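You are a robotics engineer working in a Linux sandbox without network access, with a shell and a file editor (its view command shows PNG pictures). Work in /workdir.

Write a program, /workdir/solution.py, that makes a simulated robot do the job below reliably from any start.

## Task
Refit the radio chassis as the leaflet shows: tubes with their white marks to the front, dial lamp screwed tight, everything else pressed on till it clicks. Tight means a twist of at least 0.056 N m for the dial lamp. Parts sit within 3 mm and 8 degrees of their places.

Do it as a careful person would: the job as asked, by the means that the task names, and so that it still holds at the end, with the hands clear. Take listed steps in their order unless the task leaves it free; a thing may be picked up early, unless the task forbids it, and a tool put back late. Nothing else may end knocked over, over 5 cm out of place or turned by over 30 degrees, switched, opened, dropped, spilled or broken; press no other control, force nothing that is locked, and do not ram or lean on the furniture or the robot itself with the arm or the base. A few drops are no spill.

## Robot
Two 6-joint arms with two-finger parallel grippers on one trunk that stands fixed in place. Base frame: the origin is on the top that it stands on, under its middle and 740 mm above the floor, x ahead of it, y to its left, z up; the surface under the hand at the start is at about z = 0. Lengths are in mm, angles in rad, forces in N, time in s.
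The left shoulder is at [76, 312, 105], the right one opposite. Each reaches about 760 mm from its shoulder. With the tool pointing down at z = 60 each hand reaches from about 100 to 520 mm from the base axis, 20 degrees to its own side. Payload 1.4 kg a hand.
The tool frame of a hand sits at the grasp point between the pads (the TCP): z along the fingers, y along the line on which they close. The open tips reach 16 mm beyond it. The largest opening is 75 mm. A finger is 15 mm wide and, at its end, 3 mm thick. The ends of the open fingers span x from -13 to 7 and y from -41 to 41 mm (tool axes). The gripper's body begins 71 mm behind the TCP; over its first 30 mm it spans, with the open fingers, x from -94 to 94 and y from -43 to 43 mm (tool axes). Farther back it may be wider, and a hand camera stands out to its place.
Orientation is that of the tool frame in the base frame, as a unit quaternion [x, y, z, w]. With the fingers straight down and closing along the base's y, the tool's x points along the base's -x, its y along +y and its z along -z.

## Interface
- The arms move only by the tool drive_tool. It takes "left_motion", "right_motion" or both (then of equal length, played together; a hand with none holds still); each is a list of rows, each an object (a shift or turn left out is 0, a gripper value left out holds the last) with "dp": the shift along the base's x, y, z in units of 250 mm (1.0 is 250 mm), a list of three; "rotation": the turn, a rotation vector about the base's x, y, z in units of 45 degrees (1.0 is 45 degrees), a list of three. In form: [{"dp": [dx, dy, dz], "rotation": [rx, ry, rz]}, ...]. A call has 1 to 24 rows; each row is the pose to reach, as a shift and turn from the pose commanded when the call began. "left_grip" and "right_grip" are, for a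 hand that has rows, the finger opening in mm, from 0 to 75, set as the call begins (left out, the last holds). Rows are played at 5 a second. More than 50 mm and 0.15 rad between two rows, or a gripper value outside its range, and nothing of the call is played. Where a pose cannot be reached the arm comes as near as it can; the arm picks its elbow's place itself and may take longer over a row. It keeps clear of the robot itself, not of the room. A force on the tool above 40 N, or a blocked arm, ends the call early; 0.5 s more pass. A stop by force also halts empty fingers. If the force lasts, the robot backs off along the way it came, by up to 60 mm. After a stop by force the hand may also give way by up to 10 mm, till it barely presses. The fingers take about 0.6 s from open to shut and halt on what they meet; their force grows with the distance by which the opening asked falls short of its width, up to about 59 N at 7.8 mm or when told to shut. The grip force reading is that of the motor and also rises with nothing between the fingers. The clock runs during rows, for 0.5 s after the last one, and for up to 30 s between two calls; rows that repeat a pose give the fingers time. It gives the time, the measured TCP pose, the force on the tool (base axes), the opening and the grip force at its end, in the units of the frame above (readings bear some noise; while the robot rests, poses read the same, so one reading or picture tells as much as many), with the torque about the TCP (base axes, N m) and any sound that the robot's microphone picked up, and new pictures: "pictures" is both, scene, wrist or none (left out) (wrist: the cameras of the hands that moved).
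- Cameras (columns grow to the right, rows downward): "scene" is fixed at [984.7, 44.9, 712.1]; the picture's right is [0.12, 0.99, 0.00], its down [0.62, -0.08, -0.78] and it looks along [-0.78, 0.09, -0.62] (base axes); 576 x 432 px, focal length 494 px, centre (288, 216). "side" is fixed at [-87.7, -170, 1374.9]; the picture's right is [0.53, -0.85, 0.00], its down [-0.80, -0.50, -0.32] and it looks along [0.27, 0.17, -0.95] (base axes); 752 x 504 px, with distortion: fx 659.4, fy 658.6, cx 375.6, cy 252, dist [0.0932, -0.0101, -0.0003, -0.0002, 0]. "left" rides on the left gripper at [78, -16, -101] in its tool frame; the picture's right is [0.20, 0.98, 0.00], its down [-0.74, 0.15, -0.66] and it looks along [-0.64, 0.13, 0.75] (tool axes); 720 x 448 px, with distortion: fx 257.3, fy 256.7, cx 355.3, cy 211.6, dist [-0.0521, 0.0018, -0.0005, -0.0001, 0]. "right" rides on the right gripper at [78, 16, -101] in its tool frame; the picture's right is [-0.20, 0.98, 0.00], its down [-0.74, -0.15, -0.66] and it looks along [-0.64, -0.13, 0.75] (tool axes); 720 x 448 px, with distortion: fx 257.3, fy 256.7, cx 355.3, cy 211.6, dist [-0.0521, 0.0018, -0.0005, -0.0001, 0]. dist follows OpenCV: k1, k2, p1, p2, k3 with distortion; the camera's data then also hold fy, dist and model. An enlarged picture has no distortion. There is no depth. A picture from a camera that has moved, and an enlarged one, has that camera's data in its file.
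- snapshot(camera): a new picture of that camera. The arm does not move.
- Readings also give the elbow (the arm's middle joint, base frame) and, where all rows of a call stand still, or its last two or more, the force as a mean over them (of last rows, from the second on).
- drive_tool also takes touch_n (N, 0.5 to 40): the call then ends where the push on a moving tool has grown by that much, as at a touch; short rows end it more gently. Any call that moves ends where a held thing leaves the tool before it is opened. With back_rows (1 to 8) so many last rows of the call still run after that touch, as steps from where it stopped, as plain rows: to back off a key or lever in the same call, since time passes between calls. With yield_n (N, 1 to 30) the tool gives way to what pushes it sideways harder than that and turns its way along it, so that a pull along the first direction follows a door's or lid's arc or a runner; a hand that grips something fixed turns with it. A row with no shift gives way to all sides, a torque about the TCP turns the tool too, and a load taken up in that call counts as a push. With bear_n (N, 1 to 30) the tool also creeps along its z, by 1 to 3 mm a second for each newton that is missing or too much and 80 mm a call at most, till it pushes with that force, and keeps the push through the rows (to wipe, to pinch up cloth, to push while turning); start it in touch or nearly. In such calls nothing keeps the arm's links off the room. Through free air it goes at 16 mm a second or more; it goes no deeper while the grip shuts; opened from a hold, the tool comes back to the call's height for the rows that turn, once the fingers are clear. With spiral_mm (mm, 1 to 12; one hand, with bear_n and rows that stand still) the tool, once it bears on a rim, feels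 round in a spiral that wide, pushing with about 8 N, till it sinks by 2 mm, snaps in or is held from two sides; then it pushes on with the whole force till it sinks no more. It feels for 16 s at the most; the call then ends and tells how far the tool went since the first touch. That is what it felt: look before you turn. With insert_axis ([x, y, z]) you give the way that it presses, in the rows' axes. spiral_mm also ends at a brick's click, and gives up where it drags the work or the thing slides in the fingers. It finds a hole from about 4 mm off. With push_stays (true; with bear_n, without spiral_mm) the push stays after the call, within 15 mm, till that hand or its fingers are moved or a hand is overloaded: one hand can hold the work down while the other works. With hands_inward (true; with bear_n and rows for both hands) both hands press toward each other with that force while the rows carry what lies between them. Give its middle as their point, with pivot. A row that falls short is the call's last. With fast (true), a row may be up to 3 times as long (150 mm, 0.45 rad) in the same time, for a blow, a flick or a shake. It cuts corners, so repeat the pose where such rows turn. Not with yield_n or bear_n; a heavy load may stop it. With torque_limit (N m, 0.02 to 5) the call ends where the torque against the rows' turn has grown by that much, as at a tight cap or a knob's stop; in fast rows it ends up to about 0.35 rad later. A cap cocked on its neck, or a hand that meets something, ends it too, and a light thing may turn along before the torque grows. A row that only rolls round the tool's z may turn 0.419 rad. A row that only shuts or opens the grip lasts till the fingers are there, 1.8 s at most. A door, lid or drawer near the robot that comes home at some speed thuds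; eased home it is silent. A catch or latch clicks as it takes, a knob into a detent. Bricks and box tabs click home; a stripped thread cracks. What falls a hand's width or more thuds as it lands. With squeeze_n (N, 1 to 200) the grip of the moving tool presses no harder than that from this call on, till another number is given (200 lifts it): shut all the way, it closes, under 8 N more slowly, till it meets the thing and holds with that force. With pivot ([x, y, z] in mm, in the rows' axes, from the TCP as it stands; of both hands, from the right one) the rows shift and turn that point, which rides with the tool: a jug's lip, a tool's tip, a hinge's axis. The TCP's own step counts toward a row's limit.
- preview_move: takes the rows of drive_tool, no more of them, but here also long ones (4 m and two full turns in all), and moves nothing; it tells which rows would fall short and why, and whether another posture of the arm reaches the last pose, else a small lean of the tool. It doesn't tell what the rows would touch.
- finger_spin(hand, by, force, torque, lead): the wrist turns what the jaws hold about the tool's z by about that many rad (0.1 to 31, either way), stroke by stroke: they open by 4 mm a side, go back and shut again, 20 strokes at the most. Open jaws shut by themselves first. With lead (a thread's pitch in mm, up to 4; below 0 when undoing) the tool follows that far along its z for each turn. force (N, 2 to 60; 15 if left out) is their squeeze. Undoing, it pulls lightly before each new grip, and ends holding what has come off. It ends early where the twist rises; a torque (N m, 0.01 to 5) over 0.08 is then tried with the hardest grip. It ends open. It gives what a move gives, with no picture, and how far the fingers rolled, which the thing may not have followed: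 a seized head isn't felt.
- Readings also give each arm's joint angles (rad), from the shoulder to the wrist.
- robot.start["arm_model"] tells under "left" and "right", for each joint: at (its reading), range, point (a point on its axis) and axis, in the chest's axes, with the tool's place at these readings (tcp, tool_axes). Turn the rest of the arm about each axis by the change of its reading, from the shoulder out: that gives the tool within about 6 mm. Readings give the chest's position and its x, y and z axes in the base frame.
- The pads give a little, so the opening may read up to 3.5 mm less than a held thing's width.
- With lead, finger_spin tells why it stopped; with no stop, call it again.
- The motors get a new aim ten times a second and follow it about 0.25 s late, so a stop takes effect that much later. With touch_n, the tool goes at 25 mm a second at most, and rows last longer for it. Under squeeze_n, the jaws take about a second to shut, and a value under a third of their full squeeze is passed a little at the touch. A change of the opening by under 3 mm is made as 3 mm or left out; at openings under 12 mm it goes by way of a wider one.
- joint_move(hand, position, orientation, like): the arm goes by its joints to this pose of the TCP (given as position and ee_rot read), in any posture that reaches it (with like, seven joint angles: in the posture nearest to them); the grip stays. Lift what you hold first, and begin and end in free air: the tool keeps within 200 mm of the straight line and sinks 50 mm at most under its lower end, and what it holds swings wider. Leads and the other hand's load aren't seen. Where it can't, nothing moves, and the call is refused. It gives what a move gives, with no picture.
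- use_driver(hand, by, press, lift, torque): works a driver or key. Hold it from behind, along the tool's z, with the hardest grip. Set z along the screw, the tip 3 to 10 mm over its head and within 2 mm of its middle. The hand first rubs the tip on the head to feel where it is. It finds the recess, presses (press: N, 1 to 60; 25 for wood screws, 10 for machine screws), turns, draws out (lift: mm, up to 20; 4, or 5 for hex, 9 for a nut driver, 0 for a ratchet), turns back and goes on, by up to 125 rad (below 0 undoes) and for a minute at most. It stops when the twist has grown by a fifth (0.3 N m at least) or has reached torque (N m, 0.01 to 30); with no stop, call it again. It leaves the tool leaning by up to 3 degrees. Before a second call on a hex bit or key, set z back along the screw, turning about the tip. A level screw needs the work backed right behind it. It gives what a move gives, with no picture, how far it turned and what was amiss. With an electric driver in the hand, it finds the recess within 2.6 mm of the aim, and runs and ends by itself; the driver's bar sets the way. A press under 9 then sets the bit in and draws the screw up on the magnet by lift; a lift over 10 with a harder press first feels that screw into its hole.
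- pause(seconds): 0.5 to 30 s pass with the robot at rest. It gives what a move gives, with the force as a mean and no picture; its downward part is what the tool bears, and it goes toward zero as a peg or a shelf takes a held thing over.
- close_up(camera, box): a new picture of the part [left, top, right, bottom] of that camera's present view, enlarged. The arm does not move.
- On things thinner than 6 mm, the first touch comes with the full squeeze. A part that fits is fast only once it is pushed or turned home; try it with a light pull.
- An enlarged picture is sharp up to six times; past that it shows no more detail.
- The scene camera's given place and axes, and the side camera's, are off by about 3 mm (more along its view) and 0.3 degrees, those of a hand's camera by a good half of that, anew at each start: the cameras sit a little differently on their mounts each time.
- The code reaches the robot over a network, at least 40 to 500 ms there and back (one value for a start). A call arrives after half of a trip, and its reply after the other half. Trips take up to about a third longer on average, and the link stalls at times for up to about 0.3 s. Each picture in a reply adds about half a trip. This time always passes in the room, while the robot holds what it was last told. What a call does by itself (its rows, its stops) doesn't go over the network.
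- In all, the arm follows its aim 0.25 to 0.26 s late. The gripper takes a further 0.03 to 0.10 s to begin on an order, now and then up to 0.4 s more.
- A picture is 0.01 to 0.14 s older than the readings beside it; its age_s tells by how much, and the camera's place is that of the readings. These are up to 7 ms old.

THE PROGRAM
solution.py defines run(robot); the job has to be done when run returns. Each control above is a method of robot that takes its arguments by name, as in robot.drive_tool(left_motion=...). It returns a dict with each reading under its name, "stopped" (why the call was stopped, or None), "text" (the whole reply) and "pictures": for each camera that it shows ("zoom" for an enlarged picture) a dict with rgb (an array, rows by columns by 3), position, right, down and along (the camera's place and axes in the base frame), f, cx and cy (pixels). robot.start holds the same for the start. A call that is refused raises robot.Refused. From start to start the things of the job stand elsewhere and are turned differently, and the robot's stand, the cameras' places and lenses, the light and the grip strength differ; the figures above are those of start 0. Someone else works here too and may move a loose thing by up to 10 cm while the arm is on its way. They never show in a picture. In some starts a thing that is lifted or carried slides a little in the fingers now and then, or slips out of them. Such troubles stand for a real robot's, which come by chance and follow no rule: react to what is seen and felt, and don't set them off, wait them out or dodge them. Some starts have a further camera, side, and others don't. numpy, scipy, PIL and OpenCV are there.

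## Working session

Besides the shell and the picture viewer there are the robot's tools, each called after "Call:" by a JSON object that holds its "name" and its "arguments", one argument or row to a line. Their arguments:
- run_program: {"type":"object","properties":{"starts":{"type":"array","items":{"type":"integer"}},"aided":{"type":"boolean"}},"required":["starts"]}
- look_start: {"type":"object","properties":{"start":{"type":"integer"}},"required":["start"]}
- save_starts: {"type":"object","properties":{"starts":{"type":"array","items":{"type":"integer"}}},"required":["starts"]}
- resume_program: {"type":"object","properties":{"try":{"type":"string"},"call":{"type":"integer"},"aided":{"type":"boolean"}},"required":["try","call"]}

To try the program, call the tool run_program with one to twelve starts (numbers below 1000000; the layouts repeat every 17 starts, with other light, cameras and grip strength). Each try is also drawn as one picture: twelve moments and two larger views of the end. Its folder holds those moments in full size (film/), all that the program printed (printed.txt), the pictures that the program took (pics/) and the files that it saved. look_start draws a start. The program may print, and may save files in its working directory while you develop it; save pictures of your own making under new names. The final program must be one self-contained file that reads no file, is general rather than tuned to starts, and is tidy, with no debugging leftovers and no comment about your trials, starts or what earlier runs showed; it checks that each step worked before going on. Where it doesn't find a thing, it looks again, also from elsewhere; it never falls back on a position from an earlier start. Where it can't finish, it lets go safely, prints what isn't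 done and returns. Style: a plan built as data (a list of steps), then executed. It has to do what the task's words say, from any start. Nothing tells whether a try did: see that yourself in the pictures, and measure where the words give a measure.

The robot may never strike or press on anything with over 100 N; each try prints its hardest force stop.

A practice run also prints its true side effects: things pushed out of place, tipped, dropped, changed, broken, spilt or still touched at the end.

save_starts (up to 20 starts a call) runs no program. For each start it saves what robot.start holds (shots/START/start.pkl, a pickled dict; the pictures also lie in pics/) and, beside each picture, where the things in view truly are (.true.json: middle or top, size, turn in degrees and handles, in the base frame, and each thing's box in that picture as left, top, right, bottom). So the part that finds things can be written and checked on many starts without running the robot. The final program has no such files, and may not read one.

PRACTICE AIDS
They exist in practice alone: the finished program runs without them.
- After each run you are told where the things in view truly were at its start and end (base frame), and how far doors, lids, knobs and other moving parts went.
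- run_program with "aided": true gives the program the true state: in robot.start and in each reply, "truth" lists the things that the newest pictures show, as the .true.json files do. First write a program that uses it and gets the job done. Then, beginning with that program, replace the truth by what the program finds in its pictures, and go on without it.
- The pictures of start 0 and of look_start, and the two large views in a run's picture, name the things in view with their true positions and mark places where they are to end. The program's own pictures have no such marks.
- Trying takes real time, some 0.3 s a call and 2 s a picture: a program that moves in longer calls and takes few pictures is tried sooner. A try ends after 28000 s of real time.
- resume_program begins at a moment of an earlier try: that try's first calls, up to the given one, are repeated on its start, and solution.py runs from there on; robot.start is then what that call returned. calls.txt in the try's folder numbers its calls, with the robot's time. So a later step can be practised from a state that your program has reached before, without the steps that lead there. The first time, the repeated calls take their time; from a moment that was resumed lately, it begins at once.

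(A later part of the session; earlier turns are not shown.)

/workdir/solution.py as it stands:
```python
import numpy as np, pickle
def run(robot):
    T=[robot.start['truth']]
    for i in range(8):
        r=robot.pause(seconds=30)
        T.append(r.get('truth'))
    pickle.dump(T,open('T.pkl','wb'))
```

```bash
cd /workdir && ls && wc -l src/*.py && cat dev4.py && cat build.py
```

```text
__pycache__
a.txt
b.txt
build.py
cal.pkl
col.pkl
core.py
dev.py
dev2.py
dev3.py
dev4.py
ed.py
lab.py
mont.py
pics
refine.py
runs
sfit.pkl
shots
solution.py
src
src_ctx4
src_ctx5a
start0
t1.py
t10.py
t11.py
t12.py
t13.py
t2.py
t20.py
t21.py
t22.py
t3.py
t30.py
t31.py
t32.py
t32.txt
t33.py
t34.py
t35.py
t36.py
t37.py
t38.py
t39.py
t4.py
t40.py
t41.py
t42.py
t43.py
t44.py
t45.py
t46.py
t47.py
t48.py
t49.py
t5.py
t50.py
t6.py
t7.py
t8.py
t9.py
truth.py
v
vis.py
worlds
zfit.pkl
   14 src/00_head.py
   93 src/10_geometry.py
  142 src/20_shapes.py
  131 src/25_things.py
  180 src/30_vision.py
  173 src/40_arm.py
  212 src/50_motion.py
   92 src/60_world.py
  188 src/62_search.py
   33 src/63_locate.py
  207 src/65_plan.py
  105 src/70_sight.py
  119 src/75_scout.py
  268 src/80_job.py
   50 src/90_plan.py
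 2007 total
"logging wrapper around the real program"
from dev3 import entries,review,reworld,draw,crop,mont,start_no,describe,kind_of,truth_world,layout_truth,load_start,FakeRobot,flat_pose,mkworld
from core import *
import core,sys,os,time,pickle,traceback
cv2.setNumThreads(1)
np.set_printoptions(precision=1,suppress=True,linewidth=200)
G=type('G',(),{})(); G.n=0; G.log=[]; G.truth={}; G.f=None; G.t0=time.time(); G.on=False
def patch(cls,name):
    def deco(f):
        old=getattr(cls,name); setattr(cls,name,lambda *a,**k: f(old,*a,**k)); return f
    return deco
def dd(a,b):
    d=difference(a,b); return '%s %s'%(d[:3].round(1),(d[3:]/DEG).round(1))
def tr(part):
    T=[t for t in G.f.link.readings.get('truth',[]) if part.kind in t['name']]
    if not T: return 'T-'
    t=min(T,key=lambda t:norm(np.array(t['centre'])-part.middle))
    c=[x for x in G.f.link.readings['truth'] if 'chassis' in x['name']]
    if c: G.chassis=np.array(c[0]['centre'][:2])
    off=np.r_[getattr(G,'chassis',origin(G.f.world.chassis.pose)[:2])-origin(G.f.world.chassis.pose)[:2],0]
    return 'T%s z%.0f tilt %s yaw %s'%((np.array(t['centre'])-off-part.middle).round(),t['centre'][2],t['tilt'],t['yaw']+90)
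def P(*a): print('%4d %4.0f'%(G.n,G.f.link.readings['clock'] if G.f else 0),*a)
def ps(p): return '%s@%s lean %.0f'%(p.kind,p.middle.round(),lean(p.pose)/DEG)
def install():
    @patch(Fitter,'__init__')
    def _(old,s,robot): old(s,robot); G.f=s
    @patch(Link,'call')
    def _(old,s,control,**k):
        r=old(s,control,**k); G.n+=1
        extra=[l for l in r['text'].split('\n') if l.strip() and not any(l.startswith(p) for p in('left_','right_','chest','clock','taken','3.0','left joints','right joints'))]
        if extra: P('   [%s]'%control,' | '.join(extra)[:400])
        G.log.append(dict(n=G.n,control=control,args=k,state={x:v for x,v in r.items() if x not in('pictures','arm_model','text')}))
        return r
    @patch(Eyes,'place')
    def _(old,s,*a): G.fit=old(s,*a); return G.fit
    @patch(Eyes,'look')
    def _(old,s,arm):
        before=arm.tool; v=old(s,arm); w=s.world; v.n=G.n
        c=register([v],[w.chassis],[*w.bodies(),arm.robot],origin(v.pose),certainty(.3,.3,.3,.001,.001,.001),(1,.8))
        P('  look',arm.side[0],'q%.2f n%d ch q%.2f n%d'%(G.fit.quality,G.fit.count,c.quality,c.count),dd(before,arm.tool))
        pic=s.link.readings['pictures'][arm.side]
        e=dict(n=G.n,side=arm.side,pic={**pic,'rgb':cv2.imencode('.png',pic['rgb'])[1]},pose=v.pose,tool=arm.tool,opening=arm.opening,parts=[(p.kind,p.pose.copy()) for p in w.parts],fitted=[p.fitted for p in w.parts],load=w.parts.index(arm.load) if arm.load else None,q=arm.q,aim=arm.aim,chassis=w.chassis.pose,board=w.board.pose,leaflet=w.leaflet.pose,truth=s.link.readings.get('truth'),quality=G.fit.quality)
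        with open('views.pkl','ab') as f: pickle.dump(e,f)
        return v
    oldreg=core.register
    def reg(*a,**k): G.last=oldreg(*a,**k); return G.last
    core.register=reg
    @patch(Eyes,'refit')
    def _(old,s,part,*a):
        b=part.pose.copy(); r=old(s,part,*a); P('      fit',part.kind,'q%.2f n%d'%(G.last.quality,G.last.count),dd(b,part.pose),tr(part)); return r
    @patch(Eyes,'check_load')
    def _(old,s,arm):
        g=arm.grasp; r=old(s,arm)
        if r: P('      SLID',dd(inverse(g),inverse(arm.grasp)),tr(arm.load))
        return r
    @patch(Eyes,'recalibrate')
    def _(old,s,views):
        b=s.world.board.pose; old(s,views); P('recal',dd(b,s.world.board.pose),'chassis in board',dd(np.eye(4),inverse(s.world.board.pose)@s.world.chassis.pose))
    @patch(Search,'find')
    def _(old,s,kind,count):
        n=len(s.world.parts); r=old(s,kind,count)
        for p in s.world.parts[n:]: P('  found',ps(p),tr(p))
        if r: P('  MISSING',kind,r)
        return r
    @patch(Search,'judge')
    def _(old,s,*a): r=old(s,*a); G.scores.append(round(float(r[0]),2)); return r
    G.scores=[]
    @patch(Search,'again')
    def _(old,s,part):
        b=part.pose; G.scores=[]; r=old(s,part); P('  again',r,G.scores,ps(part),'turned %.0f'%(np.arccos(min(1,b[:3,2]@part.pose[:3,2]))/DEG),tr(part)); return r
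    @patch(Search,'confirms')
    def _(old,s,part):
        r=old(s,part)
        if not r or (G.last.count>=30 and G.last.quality<.5): P('  confirms',r,'q%.2f n%d'%(G.last.quality,G.last.count),ps(part),tr(part))
        return r
    oldmark=core.read_mark
    def mark(v,p,b): a,s=oldmark(v,p,b); P('  mark %.1f sure %.2f'%(wrap(heading(p.pose)+a)/DEG,s),tr(p)); return a,s
    core.read_mark=mark
    @patch(Fitter,'plan')
    def _(old,s,part,seat):
        t=time.process_time(); c=old(s,part,seat); P('  plan',ps(part),'insp' if part.inspected else '',describe(c,part),'%.1fs'%(time.process_time()-t)); return c
    for name in('fit','tighten','survey','recover','finish','take','deliver','drag'):
        if hasattr(Fitter,name):
            def w(old,s,*a,name=name): P(name.upper(),*[x for x in a if isinstance(x,(str,tuple)) and not isinstance(x,Carry)],'real %.0f cpu %.0f'%(time.time()-G.t0,time.process_time())); return old(s,*a)
            patch(Fitter,name)(w)
    @patch(Fitter,'hover')
    def _(old,s,arm,goal,h): G.goal=goal; old(s,arm,goal,h); P('    hover',h,dd(goal,arm.load.pose),tr(arm.load))
    @patch(Arm,'press')
    def _(old,s,tool,force):
        r=old(s,tool,force); P('    press',force[2],dd(G.goal,s.load.pose),'F',s.read('ft_force'),'w',s.opening,tr(s.load)); return r
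    @patch(Arm,'grip')
    def _(old,s,o,*a,**k):
        r=old(s,o,*a,**k); P('    grip',round(o),'->',s.opening); return r
def logged(f=None):
    def run(robot):
        out=sys.stdout; sys.stdout=open('log.txt','w',buffering=1); install()
        try: (f or core.run)(robot)
        except Exception: traceback.print_exc(file=sys.stdout)
        finally:
            pickle.dump(G.log,open('log.pkl','wb')); print('real %.0f cpu %.0f'%(time.time()-G.t0,time.process_time())); sys.stdout=out
            L=open('log.txt').read().split('\n'); print(sum('Setback in' in l for l in L),'setbacks |',L[-3][:150],'|',L[-2])
    return run
import glob,sys
parts=[open(f).read().strip('\n') for f in sorted(glob.glob('/workdir/src/*.py'))]
txt='\n\n\n'.join(parts)+'\n'
open('/workdir/core.py','w').write(txt)
if len(sys.argv)>1: open('/workdir/solution.py','w').write(txt)
```

```bash
cd /workdir && cat src/80_job.py src/90_plan.py
```

```text
# ---------------------------------------------------------------- handling the parts

KEY_IN_THE_WAY = 6.5  # a tube that stays higher above its seat has to be turned
WIGGLES = np.array([5, -5, 10, -10, 15, -15]) * DEG
AIMS = [(0, 0), (0, 0), (1.8, 0), (-1.8, 0), (0, 1.8), (0, -1.8)]  # beside a place, along and across the line of sight
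LAMP_TORQUE, LAMP_THREAD = 0.08, 1.8


def squeezed(part, height, tool):
    """A part's pose once fingers that closed on it at this height have brought it between them and square."""
    held, across, axis = apply(part.pose, np.array([0, 0, height])), tool[:3, 1], part.pose[:3, 2]
    aside, skew = (origin(tool) - held) @ across, across @ axis
    step = np.r_[across * (aside - np.clip(aside, -2, 2)), np.cross(across, axis) * skew * (abs(skew) < 0.7)]
    return motion(step, held) @ part.pose


class Fitter:
    """Carries the parts to the chassis and makes them fast."""

    def __init__(self, robot):
        self.link, self.world = Link(robot), World()
        self.arms, self.eyes = Arms(self.link, self.world), Eyes(self.link, self.world)
        self.scout = Scout(self.arms, self.eyes, self.world)
        self.carry, self.upset, self.lost_at = None, False, None
        self.secured = []

    def survey(self):
        self.scout.survey()

    def secure(self):
        """Take away from the board's edge what the least jolt might set rolling, the most tilted first."""
        if self.carry:
            self.deliver()
        for part in sorted(self.world.loose(), key=lambda part: -abs(part.pose[2, 2])):
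            if part in self.world.parts and part not in self.secured and self.world.may_roll_off(part):
                self.secured.append(part)
                self.scout.inspect(part)
                if part.inspected and self.world.may_roll_off(part):
                    self.take(part, self.plan(part, self.world.seat(part.kind, PLACES[part.kind][0]), due=False))
                    self.deliver()

    def fit(self, kind, place):
        """Bring a part of this kind to its place, setting it down and taking it anew where that is needed."""
        for _ in range(6):
            if not self.carry:
                self.pick(kind, self.world.seat(kind, place))
            if self.deliver():
                return
        raise Setback("no grasp fits its place")

    def pick(self, kind, seat):
        for _ in range(8):
            if not self.world.loose(kind) or self.lost_at is not None:
                self.scout.seek([], [kind], origin(seat) if self.lost_at is None else self.lost_at)
                self.lost_at = None
            if not self.world.loose(kind):
                break
            carry, part = min(((self.plan(part, seat), part) for part in self.world.loose(kind)),
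                              key=lambda option: option[0].cost)
            if part.inspected:
                return self.take(part, carry)
            self.scout.inspect(part)
        raise Setback(f"no {KINDS[kind].name} was found to take")

    def plan(self, part, seat, due=True):
        """A tube that has fallen over goes back to its rack first, where its mark can be read."""
        if part.spec.mark and not part.keyed and lean(part.pose) > 20 * DEG:
            seat = self.world.upright_rests(part)[0]
        carry = plan_carry(self.arms, self.world, part, seat, due)
        if carry.cost > RESCUE_COST + CARRY_COST:
            carry = min(carry, plan_rescue(self.arms, self.world, part), key=lambda carry: carry.cost)
        return carry

    def roomy_opening(self, arm, part, tool, width):
        """The opening at which the fingers have the most room between the part and its neighbours."""
        q, bodies = arm.solve(tool)[0][None], self.world.bodies(part)
        return max(np.minimum(width + 2 * np.array([3.5, FINGER_GAP, 7, 10]), 75),
                   key=lambda opening: min(arm.clearance(q, bodies, opening)[0] + 2, (opening - width) / 2))

    def reach(self, part, carry):
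        """Bring the open fingers around the part."""
        arm, lift = carry.arm, lift_of(part, part.pose)
        opening = self.roomy_opening(arm, part, part.pose @ carry.grasp, carry.hold[2])
        self.arms.travel(arm, arm.solve(backed_off(part.pose @ carry.grasp, lift))[0], opening)
        arm.resync(arm.aim)
        self.eyes.check(part, self.eyes.look(arm))
        tool = part.pose @ carry.grasp
        arm.line(backed_off(tool, lift - 10), backed_off(tool, 1))
        self.close_in(part, carry, 2.5)

    def close_in(self, part, carry, tolerance):
        arm = carry.arm
        for _ in range(3):
            self.eyes.check(part, self.eyes.look(arm))
            if norm(origin(arm.tool) - origin(part.pose @ carry.grasp)) < tolerance:
                break
            arm.line(part.pose @ carry.grasp, pace=SLOW)

    def take(self, part, carry):
        if np.isinf(carry.cost):
            part.inspected = False
            raise Setback(f"no hand can get at the {part.spec.name}")
        arm, (height, _, width) = carry.arm, carry.hold
        for other in self.world.loose():
            other.inspected, other.inspections = False, 0
        self.world.failed_tools.append((arm, part.pose @ carry.grasp))
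        self.reach(part, carry)
        arm.grip(0, rows=2)
        if not -6 < arm.opening - width < 4:
            raise Setback(f"the fingers did not close on the {part.spec.name}")
        view = self.eyes.look(arm)
        part.pose = squeezed(part, height, arm.tool)
        self.eyes.check(part, view)
        arm.grasp = arm.first_grasp = inverse(part.pose) @ arm.tool
        arm.load, part.views, self.carry = part, [], carry
        arm.rise(lift_of(part, part.pose))
        self.world.failed_tools.pop()

    def has_slid(self, arm):
        """Look at the held part in free air; a slip counts if a second view, from higher up, bears it out."""
        self.eyes.check_load(arm)
        grasp = self.eyes.better_grasp(arm)
        if grasp is None:
            return False
        arm.line(shift(z=14) @ arm.tool @ turn("z", 5 * DEG))
        self.eyes.check_load(arm)
        grasp = self.eyes.better_grasp(arm, grasp)
        if grasp is not None:
            arm.grasp = arm.first_grasp = grasp
            arm.load.pose, arm.load.views = arm.tool @ inverse(grasp), arm.load.views[:1]
        return True

    def deliver(self):
        """Bring the held part to the carry's goal and let go; tell whether that was its place on the chassis."""
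        arm, part = self.carry.arm, self.carry.arm.load
        for _ in range(3):
            carry = self.carry = replan_carry(self.world, self.carry)
            self.arms.travel(arm, arm.solve(shift(z=lift_of(part, carry.goal)) @ carry.goal @ arm.grasp)[0])
            if not self.has_slid(arm):
                break
        arm.resync(arm.aim)
        self.carry = carry._replace(goal=None, final=False)
        self.world.failed_tools.append((arm, carry.goal @ arm.grasp))
        put = self.press_on if carry.final and part.kind != "lamp" else self.set_down
        x, y, _ = origin(carry.goal) - origin(arm.tool @ arm.model.camera_mount())
        asides = rotate(turn("z", np.arctan2(y, x)), stack(*np.transpose(AIMS), 0))
        if not any(put(arm, shift(*aside) @ carry.goal) for aside in asides):
            raise Setback(f"the {part.spec.name} did not go home")
        self.world.failed_tools.pop()
        arm.load, self.carry = None, None
        part.pose = carry.goal if carry.final else shift(*origin(part.pose)[:2] - origin(carry.goal)[:2]) @ carry.goal
        part.fitted = part.inspected = carry.final
        arm.grip(self.roomy_opening(arm, part, arm.tool, carry.hold[2]), rows=2)
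        arm.rise(lift_of(part, part.pose))
        if carry.final and not self.eyes.refit(part, [self.eyes.look(arm)], certainty(0.5, 0.5, 2, *[0.004] * 3)):
            self.doubt(part)
        return part.fitted

    def doubt(self, part):
        """Look at a fitted part from elsewhere; it counts as loose if it is not at its place."""
        place = part.middle
        self.scout.inspect(part)
        part.fitted = part in self.world.parts and norm(part.middle - place) < 7

    def hover(self, arm, goal, height, tolerance):
        """Hold the part just over this height, lined up so that it sinks onto its place."""
        for _ in range(3):
            arm.line(shift(z=height + 6 - origin(goal)[2]) @ goal @ arm.grasp)
            if not self.has_slid(arm):
                break
        path = jacobian(arm.q, arm.tip)[1]
        drift = path / path[2] * (height - origin(arm.load.pose)[2])
        arm.align(arm.tip, origin(goal) - drift, tolerance)

    def set_down(self, arm, goal):
        """Lower the held part onto the table or into a hole; tell whether it has got there."""
        x, y, z = origin(goal)
        rim = max(z, self.world.floor(np.array([x]), y)[0]) if lean(goal) < 45 * DEG else z
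        self.hover(arm, goal, *((rim, 0.6) if rim > z + 1 else (rim + 3, 5)))
        arm.sink(arm.tip, rim - 2)
        arm.press(goal @ arm.grasp, 2)
        arm.relax()
        self.eyes.check_load(arm)
        return origin(arm.load.pose)[2] < max(z + 6, rim - 3.5)

    def press_on(self, arm, goal):
        """Lower the held part onto its place and press it on; tell whether it has clicked home."""
        part, self.link.sounds = arm.load, ""
        for gate in part.spec.gates:
            if origin(part.pose)[2] > gate - 3 or gate == part.spec.gates[-1]:
                self.hover(arm, goal, gate, 0.6 if gate == part.spec.gates[-1] else 1.2)
        arm.sink(arm.tip, part.spec.gates[-1] - 4)
        try:
            self.push_home(arm, goal)
        except Setback:
            if not self.link.clicked:
                raise
        arm.relax()
        self.eyes.check_load(arm)
        return self.link.clicked and origin(part.pose)[2] < origin(goal)[2] + 4.5

    def push_home(self, arm, goal):
        """Press harder and harder until it clicks, but not while the part stands on the rim of its place."""
        def gap():
            return origin(part.pose)[2] - origin(goal)[2]

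        def push():
            arm.press(shift(z=max(gap() - 4, 0)) @ goal @ turn("z", twist) @ arm.grasp, force)

        part, twist = arm.load, 0
        for force in range(6, part.spec.push + 13, 6):
            if self.link.clicked:
                break
            push()
            if force == 12 and origin(part.pose)[2] > part.spec.gates[-1] - 1:
                break
            if force == 12 and part.keyed:
                for twist in WIGGLES[:(gap() > KEY_IN_THE_WAY) * len(WIGGLES)]:
                    push()
                    if gap() < KEY_IN_THE_WAY:
                        break

    def tighten(self, kind, place):
        """Screw the lamp down until the twist rises twice in a row."""
        for part in [part for part in self.world.parts if part.kind == kind and part.fitted and not part.inspected]:
            self.doubt(part)
        if self.carry or self.world.loose(kind) or self.world.missing(kind):
            self.fit(kind, place)
        part = next(part for part in self.world.parts if part.kind == kind)
        carry = plan_twist(self.arms, self.world, part)
        arm, stops, seat = carry.arm, 0, self.world.seat(kind, place)
        self.reach(part, carry)
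        for _ in range(12):
            self.close_in(part, carry, 1.5)
            reply = self.link.call("finger_spin", hand=arm.side, by=3.5, force=15, torque=LAMP_TORQUE, lead=LAMP_THREAD)
            arm.resync(leading(arm.q, 0))
            arm.grip(carry.hold[2] + 20)
            stops = stops + 1 if "twist" in str(reply["stopped"]) and (not stops or reply["fingers rolled"] < 0.4) else 0
            if stops == 2:
                break
            sunk = min(reply["fingers rolled"] * LAMP_THREAD / (2 * np.pi), origin(part.pose)[2] - origin(seat)[2])
            part.pose = shift(z=-sunk) @ part.pose
            arm.line(part.pose @ carry.grasp)
        arm.rise(lift_of(part, part.pose))
        part.pose = seat
        self.eyes.check(part, self.eyes.look(arm))
        if stops < 2:
            raise Setback("the lamp did not get tight")

    def recover(self):
        """Lift the working hand clear, with its part if it still has one."""
        for arm in self.arms:
            if arm.load and arm.empty:
                self.world.parts.remove(arm.load)
                self.lost_at, arm.load, self.carry = arm.load.middle, None, None
            if not arm.parked:
                arm.resync(leading(arm.q, 0))
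                if not arm.load:
                    arm.grip(min(arm.opening + 14, 75), rows=2)
                if origin(arm.tool)[2] < 170:
                    arm.rise(40)

    def finish(self):
        """Put down what is still held and take both hands away."""
        if self.carry:
            self.carry = self.carry._replace(goal=None, final=False)
            self.deliver()
        self.arms.park()
# ---------------------------------------------------------------- the plan

Step = namedtuple("Step", "text action arguments")


def fitting(verb, kind):
    return [Step(f"{verb} {KINDS[kind].name} {number} of {KINDS[kind].count}", Fitter.fit, (kind, place))
            for number, place in enumerate(PLACES[kind], 1)]


PLAN = [
    Step("find the radio and its parts", Fitter.survey, ()),
    Step("take parts that could roll away off the board's edge", Fitter.secure, ()),
    Step("put the dial lamp into its holder", Fitter.fit, ("lamp", LAMP_HOLDER)),
    Step("screw the dial lamp tight", Fitter.tighten, ("lamp", LAMP_HOLDER)),
    *fitting("plug in", "black"),
    *fitting("plug in", "small"),
    *fitting("plug in", "large"),
    *fitting("press on", "cover"),
    *fitting("press on", "shield"),
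    *fitting("press on", "knob"),
]
LAST_STEP = Step("put down what is held and take the hands clear", Fitter.finish, ())
ATTEMPTS = 6


def succeeds(fitter, step):
    for attempt in range(ATTEMPTS):
        try:
            if fitter.upset:
                fitter.upset = False
                fitter.recover()
            step.action(fitter, *step.arguments)
            return True
        except Setback as setback:
            fitter.upset = True
            print(f"Setback in '{step.text}': {setback}.")
    return False


def run(robot):
    fitter, steps = Fitter(robot), list(PLAN)
    while steps and succeeds(fitter, steps[0]):
        steps.pop(0)
    if not succeeds(fitter, LAST_STEP):
        steps.append(LAST_STEP)
    for step in steps:
        print(f"Not done: {step.text}.")
    if not steps:
        print("The radio is refitted.")
```

```bash
cd /workdir && cat src/00_head.py src/10_geometry.py src/20_shapes.py src/25_things.py
```

```text
"""Refit the radio chassis: dial lamp, five tubes, two coil covers, two shields, three knobs.

Lengths are in mm, angles in rad, forces in N.  Poses are 4 x 4 matrices in the base frame.
"""
from collections import namedtuple
from copy import copy
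from functools import lru_cache

import cv2
import numpy as np
from scipy import ndimage
from scipy.spatial.transform import Rotation

DEG = np.pi / 180
# ---------------------------------------------------------------- geometry


def norm(v):
    return np.sqrt(np.einsum("...i,...i->...", v, v))


def unit(v):
    return v / np.maximum(norm(v), 1e-9)[..., None]


def stack(*columns):
    return np.stack(np.broadcast_arrays(*columns), -1).astype(float)


def shift(x=0, y=0, z=0):
    p = stack(x, y, z)
    pose = np.zeros(p.shape[:-1] + (4, 4)) + np.eye(4)
    pose[..., :3, 3] = p
    return pose


def turn(axis, angle):
    i, j = {"x": (1, 2), "y": (2, 0), "z": (0, 1)}[axis]
    pose = np.zeros(np.shape(angle) + (4, 4)) + np.eye(4)
    pose[..., i, i] = pose[..., j, j] = np.cos(angle)
    pose[..., j, i] = np.sin(angle)
    pose[..., i, j] = -np.sin(angle)
    return pose


def frame(origin, axes):
    pose = shift(*np.moveaxis(np.asarray(origin, float), -1, 0))
    pose[..., :3, :3] = axes
    return pose


def origin(pose):
    return pose[..., :3, 3]


def inverse(pose):
    back = np.swapaxes(pose[..., :3, :3], -1, -2)
    return frame(-(back @ pose[..., :3, 3:])[..., 0], back)


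def rotate(pose, vectors):
    return vectors @ np.swapaxes(pose[..., :3, :3], -1, -2)


def apply(pose, points):
    return rotate(pose, points) + (origin(pose)[..., None, :] if pose.ndim > 2 else origin(pose))


def motion(step, about):
    """The pose change given by a shift and a rotation vector about a point."""
    step = np.asarray(step, float)
    axes = Rotation.from_rotvec(step[..., 3:].reshape(-1, 3)).as_matrix()
    axes = axes.reshape(step.shape[:-1] + (3, 3))
    return frame(step[..., :3] + about - axes @ about, axes)


def difference(a, b):
    """The shift and the rotation vector that carry pose a to pose b."""
    change = b[..., :3, :3] @ np.swapaxes(a[..., :3, :3], -1, -2)
    turned = Rotation.from_matrix(change.reshape(-1, 3, 3)).as_rotvec()
    return np.concatenate([origin(b) - origin(a), turned.reshape(change.shape[:-1])], -1)


def blend(a, b, share):
    return motion(np.multiply.outer(share, difference(a, b)), origin(a)) @ a


def grid(*axes):
    return [values.ravel() for values in np.meshgrid(*axes, indexing="ij")]


def spread(low, high, step):
    """Evenly spaced values, the middles of equal pieces about one step long."""
    count = max(1, int(round(abs(high - low) / step)))
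    return low + (np.arange(count) + 0.5) * (high - low) / count


def wrap(angle):
    return (angle + np.pi) % (2 * np.pi) - np.pi


def heading(pose):
    return np.arctan2(pose[..., 1, 0], pose[..., 0, 0])


def lean(pose):
    return np.arccos(np.clip(pose[..., 2, 2], -1, 1))
# ---------------------------------------------------------------- shapes of things

FAR = 60.0  # distances are exact up to here
UP, DOWN, OUT = 90 * DEG, -90 * DEG, 0.0  # the ways that a face next to a ring may look


class Shape:
    """The solid volume of a rigid thing and the edges that a camera sees of it."""

    def __init__(self):
        self.solids = []
        self.creases = np.zeros((0, 4, 3))  # point, tangent and the normals of both faces
        self.walls = np.zeros((0, 5))  # axis x, axis y, radius, height, slope
        self.low, self.high = np.full(3, np.inf), np.full(3, -np.inf)

    def _solid(self, low, high, distance):
        self.solids.append((np.array(low), np.array(high), distance))
        self.low, self.high = np.minimum(self.low, low), np.maximum(self.high, high)
        self.corners = stack(*grid(*zip(self.low, self.high)))

    def _crease(self, *vectors):
        self.creases = np.vstack([self.creases, np.stack(np.broadcast_arrays(*vectors), 1)])

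    def line(self, a, b, faces=((0, 0, 1), (0, 0, 1)), step=5):
        a, b = np.array(a, float), np.array(b, float)
        length = norm(b - a)
        if length > 8:
            along = unit(b - a)
            self._crease(a + np.outer(spread(2, length - 2, step), along), along, *faces)
        return self

    def rectangle(self, low, high, z, foot=False, step=5):
        corners = [(low[0], low[1], z), (high[0], low[1], z), (high[0], high[1], z), (low[0], high[1], z)]
        for i, side in enumerate([(0, -1, 0), (1, 0, 0), (0, 1, 0), (-1, 0, 0)]):
            self.line(corners[i], corners[(i + 1) % 4], (side, side if foot else (0, 0, 1)), step)
        return self

    def block(self, low, high, top=True, foot=False, step=5, slope=0):
        """A box whose front may slope back."""
        middle, half = np.add(low, high) / 2, np.subtract(high, low) / 2

        def distance(points):
            beyond = np.abs(points - middle) - half
            if slope:
                front = (points[:, 2] * slope + low[0] - points[:, 0]) / np.hypot(1, slope)
                beyond[:, 0] = np.maximum(beyond[:, 0], front)
            return norm(np.maximum(beyond, 0)) + np.minimum(beyond.max(-1), 0)

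        self._solid(low, high, distance)
        if top:
            self.rectangle(low, high, high[2], False, step)
        if foot:
            self.rectangle(low, high, low[2], True, step)
        return self

    def lathe(self, profile, rings=(), walls=(), at=(0, 0), step=3):
        """A body of revolution from (radius, height) corners, with its rings and its outline."""
        radii, heights = np.array(profile, float).T
        widest, bottom, top, cell = radii.max(), heights[0], heights[-1], 0.25
        r, z = np.arange(0, widest + FAR, cell), np.arange(bottom - FAR, top + FAR, cell)
        inside = r[:, None] <= np.interp(z, heights, radii, -1, -1)
        table = np.float32(ndimage.distance_transform_edt(~inside) - ndimage.distance_transform_edt(inside)) * cell

        def distance(points):
            i = np.hypot(points[:, 0] - at[0], points[:, 1] - at[1]) / cell + 0.5
            j = (points[:, 2] - z[0]) / cell + 0.5
            return table[i.astype(int).clip(0, len(r) - 1), j.astype(int).clip(0, len(z) - 1)]

        self._solid((at[0] - widest, at[1] - widest, bottom), (at[0] + widest, at[1] + widest, top), distance)
        for radius, height, *faces in rings:
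            a = spread(0, 2 * np.pi, min(step / radius, 0.6))
            c, s = np.cos(a), np.sin(a)
            self._crease(stack(at[0] + radius * c, at[1] + radius * s, height), stack(-s, c, 0),
                         *[stack(c * np.cos(face), s * np.cos(face), np.sin(face)) for face in faces])
        for (r0, z0), (r1, z1) in zip(profile, profile[1:]):
            if z1 > z0 and any(low <= z0 and z1 <= high for low, high in walls):
                t = spread(0, 1, step / np.hypot(r1 - r0, z1 - z0))
                wall = stack(*at, r0 + t * (r1 - r0), z0 + t * (z1 - z0), (r1 - r0) / (z1 - z0))
                self.walls = np.vstack([self.walls, wall])
        self.profile = radii, heights
        return self

    def skin(self, step):
        """Points on the side of a body of revolution."""
        radii, heights = self.profile
        z, a = grid(np.linspace(0, heights[-1], 2 + int(heights[-1] / step)), spread(0, 2 * np.pi, step / radii.max()))
        r = np.interp(z, heights, radii)
        return stack(r * np.cos(a), r * np.sin(a), z)

    def distance(self, points, reach):
        result = np.full(len(points), float(reach))
        lowest, highest = points.min(0), points.max(0)
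        for low, high, distance in self.solids:
            if (lowest < high + reach).all() and (highest > low - reach).all():
                near = within(points, low - reach, high + reach)
                result[near] = np.minimum(result[near], distance(points[near]))
        return result

    def edges(self, eye, thin=1):
        """Edge points, their tangents and whether they face the eye (or each of many eyes)."""
        eye = eye[..., None, :]
        point, tangent, face_a, face_b = np.moveaxis(self.creases[::thin], 1, 0)
        sight = unit(eye - point)
        facing = [np.maximum((sight * face_a).sum(-1), (sight * face_b).sum(-1)) > 0.05]
        points, tangents = [point + 0 * sight], [tangent + 0 * sight]
        x, y, radius, z, slope = self.walls[::thin].T
        dx, dy = eye[..., 0] - x, eye[..., 1] - y
        grazing = (radius + slope * (eye[..., 2] - z)) / np.maximum(np.hypot(dx, dy), 1e-6)
        for sign in (1, -1):
            a = np.arctan2(dy, dx) + sign * np.arccos(grazing.clip(-1, 1))
            points.append(stack(x + radius * np.cos(a), y + radius * np.sin(a), z))
            tangents.append(stack(slope * np.cos(a), slope * np.sin(a), 1))
            facing.append(np.abs(grazing) < 0.97)
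        return np.concatenate(points, -2), np.concatenate(tangents, -2), np.concatenate(facing, -1)


class Body:
    """A shape at a pose."""

    def __init__(self, shape, pose):
        self.shape, self.pose = shape, pose


def within(points, low, high):
    """The indices of the points inside a box."""
    index = np.flatnonzero(points[:, 2] < high[2])
    for axis in (1, 0, 2):
        column = points[index, axis]
        index = index[(column > low[axis]) & (column < high[axis])]
    return index


def distance_to(bodies, points, reach=FAR):
    """How far the points are from the table and the nearest body, up to reach; negative inside."""
    flat = points.reshape(-1, 3)
    result = np.minimum(flat[:, 2], reach)
    for body in bodies:
        corners = apply(body.pose, body.shape.corners)
        near = within(flat, corners.min(0) - reach, corners.max(0) + reach)
        if len(near):
            result[near] = np.minimum(result[near], body.shape.distance(apply(inverse(body.pose), flat[near]), reach))
    return result.reshape(points.shape[:-1])
# ---------------------------------------------------------------- the radio and its parts
# The frames of the board and the chassis: x to the back, y to the left, z up from the table.

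LEAFLET_SLOPE = 0.45
FELT, PLATE, RACK = 9.0, 49.0, 22.0  # heights of the board, the chassis and the tube racks
SOCKETS = {"black": [(-24, 140), (58, -98)], "small": [(-8, -125), (58, 12)], "large": [(58, 72)]}
LAMP_HOLDER = (-12, 85)
COILS = [(58, -44), (58, -152)]
SHAFTS = [(-70, 65), (-70, -5), (-70, -75)]
PLACES = {"lamp": [LAMP_HOLDER], **SOCKETS, "cover": COILS, "shield": SOCKETS["small"], "knob": SHAFTS}
RACK_HOLES = {"lamp": [(-75, 280)], "black": [(0, 305), (0, 370)],
              "small": [(75, 240), (75, 305)], "large": [(75, 370)]}
BOARD_LABEL = stack(*grid((-122, -103), (-55, 55)), FELT)


def chassis_shape():
    shape = Shape().block((-95, -180, FELT), (95, 180, PLATE - 0.3), top=False)
    shape.rectangle((-93.2, -178.3), (93.2, 178.3), PLATE, step=8)
    for kind, places in SOCKETS.items():
        foot = [] if kind == "small" else [(16.3, PLATE, OUT, OUT)]
        for at in places:
            shape.lathe([(16.3, PLATE), (16.3, 54), (16.3, 60)],
                        [(16.3, 60, OUT, UP), (4.4, 60.5, UP, UP)] + foot, [(54, 60)], at)
    shape.lathe([(7.2, PLATE), (7.2, 53), (7.2, 67)],
                [(4.7, 67, UP, UP), (11.2, PLATE, OUT, UP)], [(53, 67)], LAMP_HOLDER)
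    for at in COILS:
        shape.lathe([(15.6, PLATE), (15.6, 55.8), (5.5, 55.8), (5.5, 68), (10.4, 68), (10.4, 74), (5.5, 74),
                     (5.5, 83), (10.4, 83), (10.4, 89), (5.5, 89), (5.5, 99)],
                    [(15.6, PLATE, OUT, OUT), (15.6, 55.8, OUT, UP), (10.4, 89, OUT, UP), (5.5, 99, OUT, UP)],
                    at=at)
    for at in SHAFTS:
        shape.lathe([(5.7, PLATE), (5.7, 53), (5.7, 65), (2.9, 65), (2.9, 74)],
                    [(5.7, 65, OUT, UP), (2.9, 74, OUT, UP)], [(53, 74)], at)
    shape.block((-26.2, -55.4, PLATE), (14.4, 45.3, 79.1), step=4)  # dial
    shape.block((29, 115.2, PLATE), (87.5, 173.8, 94), top=False, foot=True)  # transformer
    return shape.block((35, 121, 93), (82, 168, 105), top=False)


def board_shape():
    shape = Shape().block((-130, -420, 0), (130, 420, FELT), top=False)
    shape.rectangle((-130, -420), (130, 420), 8, step=10)
    for x in (-124, 124):  # the felt's long edges
        shape.line((x, -416, 8.6), (x, 416, 8.6), step=10)
    shape.block((-95, 260, 8.6), (-55, 300, 24.7), foot=True)
    shape.block((-25, 275, 8.6), (25, 400, RACK), foot=True)
    return shape.block((50, 210, 8.6), (100, 400, RACK), foot=True)


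def leaflet_shape():
    """The leaflet on its stand, from the middle of its lower front edge."""
    shape = Shape().block((0, -210, 0), (193, 210, 265), top=False, slope=LEAFLET_SLOPE)
    top, face = 265 * LEAFLET_SLOPE, unit(np.array([-1, 0, LEAFLET_SLOPE]))
    shape.line((0, -210, 0), (0, 210, 0), (face, face), 12).line((top, -210, 265), (top, 210, 265), step=12)
    for y in (-210, 210):
        shape.line((0, y, 0), (top, y, 265), (face, -face), 12)
    return shape


def robot_shape(side):
    """What an arm has to keep clear of: the camera mast, its own foot and the other arm at rest."""
    own, other = (60, 300 * side), (60, -300 * side)
    shape = Shape().lathe([(52, 0), (52, 45), (25, 50), (25, 420)])
    shape.lathe([(45, 0), (45, 60), (52, 70), (52, 150)], at=own).lathe([(60, 0), (60, 420)], at=other)
    shape.lathe([(55, 200), (55, 420)], at=(10, -225 * side))  # its elbow
    for x, y in (own, other):
        shape.block((x - 40, y - 100, 0), (x + 40, y + 100, 10), top=False)
    return shape


PINS = [(4, 0), (9.5, 2), (9.5, 11.5)]
GLASS_BASE = PINS + [(15.7, 11.5), (16.1, 33), (14.5, 33)]
GLASS_RINGS = [(15.9, 11.5, OUT, DOWN), (16.1, 32.5, OUT, UP)]

# A part's z axis runs from the end that goes onto the chassis to its top.
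PART_SHAPES = {
    "lamp": Shape().lathe(
        [(2, 0), (4.7, 2), (4.7, 12), (6.4, 12), (7.9, 17), (8.5, 23), (8.3, 29), (6.9, 34), (4.5, 38.5), (2, 41)],
        [(6.4, 12, OUT, DOWN)], [(2, 41)], step=2),
    "black": Shape().lathe(
        PINS + [(15.8, 11.5), (15.8, 18), (14.7, 19.5), (14.7, 22), (12.4, 24), (12.4, 60), (10.8, 63.3)],
        [(15.8, 11.5, OUT, DOWN), (16, 18, OUT, UP), (10.8, 63.3, 30 * DEG, UP)], [(11, 18), (24, 64)]),
    "small": Shape().lathe(
        GLASS_BASE + [(14.5, 70), (13.5, 75.6), (11, 79.8), (6.5, 82.3), (0.5, 83)], GLASS_RINGS, [(11, 83)]),
    "large": Shape().lathe(
        GLASS_BASE + [(15.2, 38), (22, 62), (23, 70), (22.2, 77), (16, 89), (14.6, 93), (14.5, 101), (12.8, 105.5),
                      (8, 109), (0.5, 110)], GLASS_RINGS, [(11, 110)]),
    "cover": Shape().lathe(
        [(18.3, 0), (18.3, 2.5), (17.6, 4), (17.6, 56), (15, 60), (2.5, 61), (2.5, 62)],
        [(18.3, 0, OUT, DOWN), (16.8, -0.2, DOWN, DOWN), (15, 60, 30 * DEG, UP)], [(0, 60)]),
    "shield": Shape().lathe(
        [(19.3, 0), (19.3, 10), (19.7, 11), (19.7, 81.5), (17.7, 87.7), (11, 89)],
        [(19.3, 0, OUT, DOWN), (17.7, 87.7, 15 * DEG, UP), (11, 89, UP, UP)], [(0, 88)]),
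    "knob": Shape().lathe(
        [(14.9, 0), (14.9, 3), (13.1, 5), (12.4, 16.5), (10.6, 19.3), (0.5, 20.5)],
        [(14.9, 0, OUT, DOWN), (14.9, 3, OUT, 45 * DEG), (10.6, 19.3, 30 * DEG, UP)], [(0, 19.3)], step=2.5),
}

# holds: the height on the part's axis that is gripped, how far beyond the TCP it lies, the width there.
# gates: the heights at which its lower end meets something to go over or into; seat: where that end rests.
# push: the force that makes it click home; showing: the least score in a picture at a new and at a known place.
# shades: pairs of (radius, height) on it, the first darker than the second, that tell its ends apart.
# mark: the (radius, height) of points on its white mark, which is on its -x side.
Kind = namedtuple("Kind", "name count colour holds gates seat push showing shades mark", defaults=((), ()))
GLASS_MARK = [(16.5, z) for z in (14, 16, 25, 27, 29, 31)]
OPAQUE, CLEAR = (0.76, 0.68), (0.62, 0.43)
KINDS = {
    "cover": Kind("coil cover", 2, "copper", [(42, 4, 35), (50, 6, 35)], (99, 56), 49, 24, OPAQUE,
                  shades=[((11, -0.7), (18.3, 9))]),
    "shield": Kind("tube shield", 2, "silver", [(58, 3, 39.5), (72, 5, 39.5)], (132, 82, 60), 49, 24, OPAQUE,
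                   shades=[((20, 64), (20, 54)), ((20, 72), (20, 81))]),
    "large": Kind("large glass tube", 1, "brown", [(70, 0, 46), (97, 8, 29)], (60.5,), 49, 20, CLEAR, mark=GLASS_MARK),
    "small": Kind("small glass tube", 2, "brown", [(54, 0, 29), (62, 2, 29)], (60.5,), 49, 20, CLEAR, mark=GLASS_MARK),
    "black": Kind("black tube", 2, "black", [(48, 0, 25), (54, 4, 25)], (60.5,), 49, 20, OPAQUE,
                  mark=[(16.4, 15), (16.4, 17), (12.8, 28), (12.8, 30), (12.8, 32), (12.8, 34)]),
    "knob": Kind("knob", 3, "cream", [(11, 6, 26), (11, 10, 26)], (74,), 65, 12, OPAQUE),
    "lamp": Kind("dial lamp", 1, "white", [(25, 6, 17), (25, 11, 17)], (67,), 56.3, 2, (0.66, 0.5),
                 shades=[((5.2, 7), (8.9, 24))]),
}

# The mean and the spread of each colour's redness, yellowness and lightness.
COLOURS = {
    "table": ((-0.06, 0.26, 4.7), (0.035, 0.05, 0.3)),
    "felt": ((0.26, 0.10, 4.65), (0.035, 0.04, 0.3)),
    "wood": ((0.27, 0.24, 5.15), (0.07, 0.07, 0.2)),
    "copper": ((0.66, -0.01, 4.4), (0.11, 0.10, 0.45)),
    "silver": ((0.09, 0.05, 4.95), (0.06, 0.055, 0.42)),
    "cream": ((0.06, 0.15, 5.35), (0.08, 0.075, 0.25)),
    "white": ((0.05, 0.07, 5.3), (0.07, 0.07, 0.22)),
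    "brown": ((0.45, 0.0, 3.9), (0.10, 0.15, 0.4)),
    "black": ((0.12, 0.03, 3.9), (0.09, 0.08, 0.35)),
}
```

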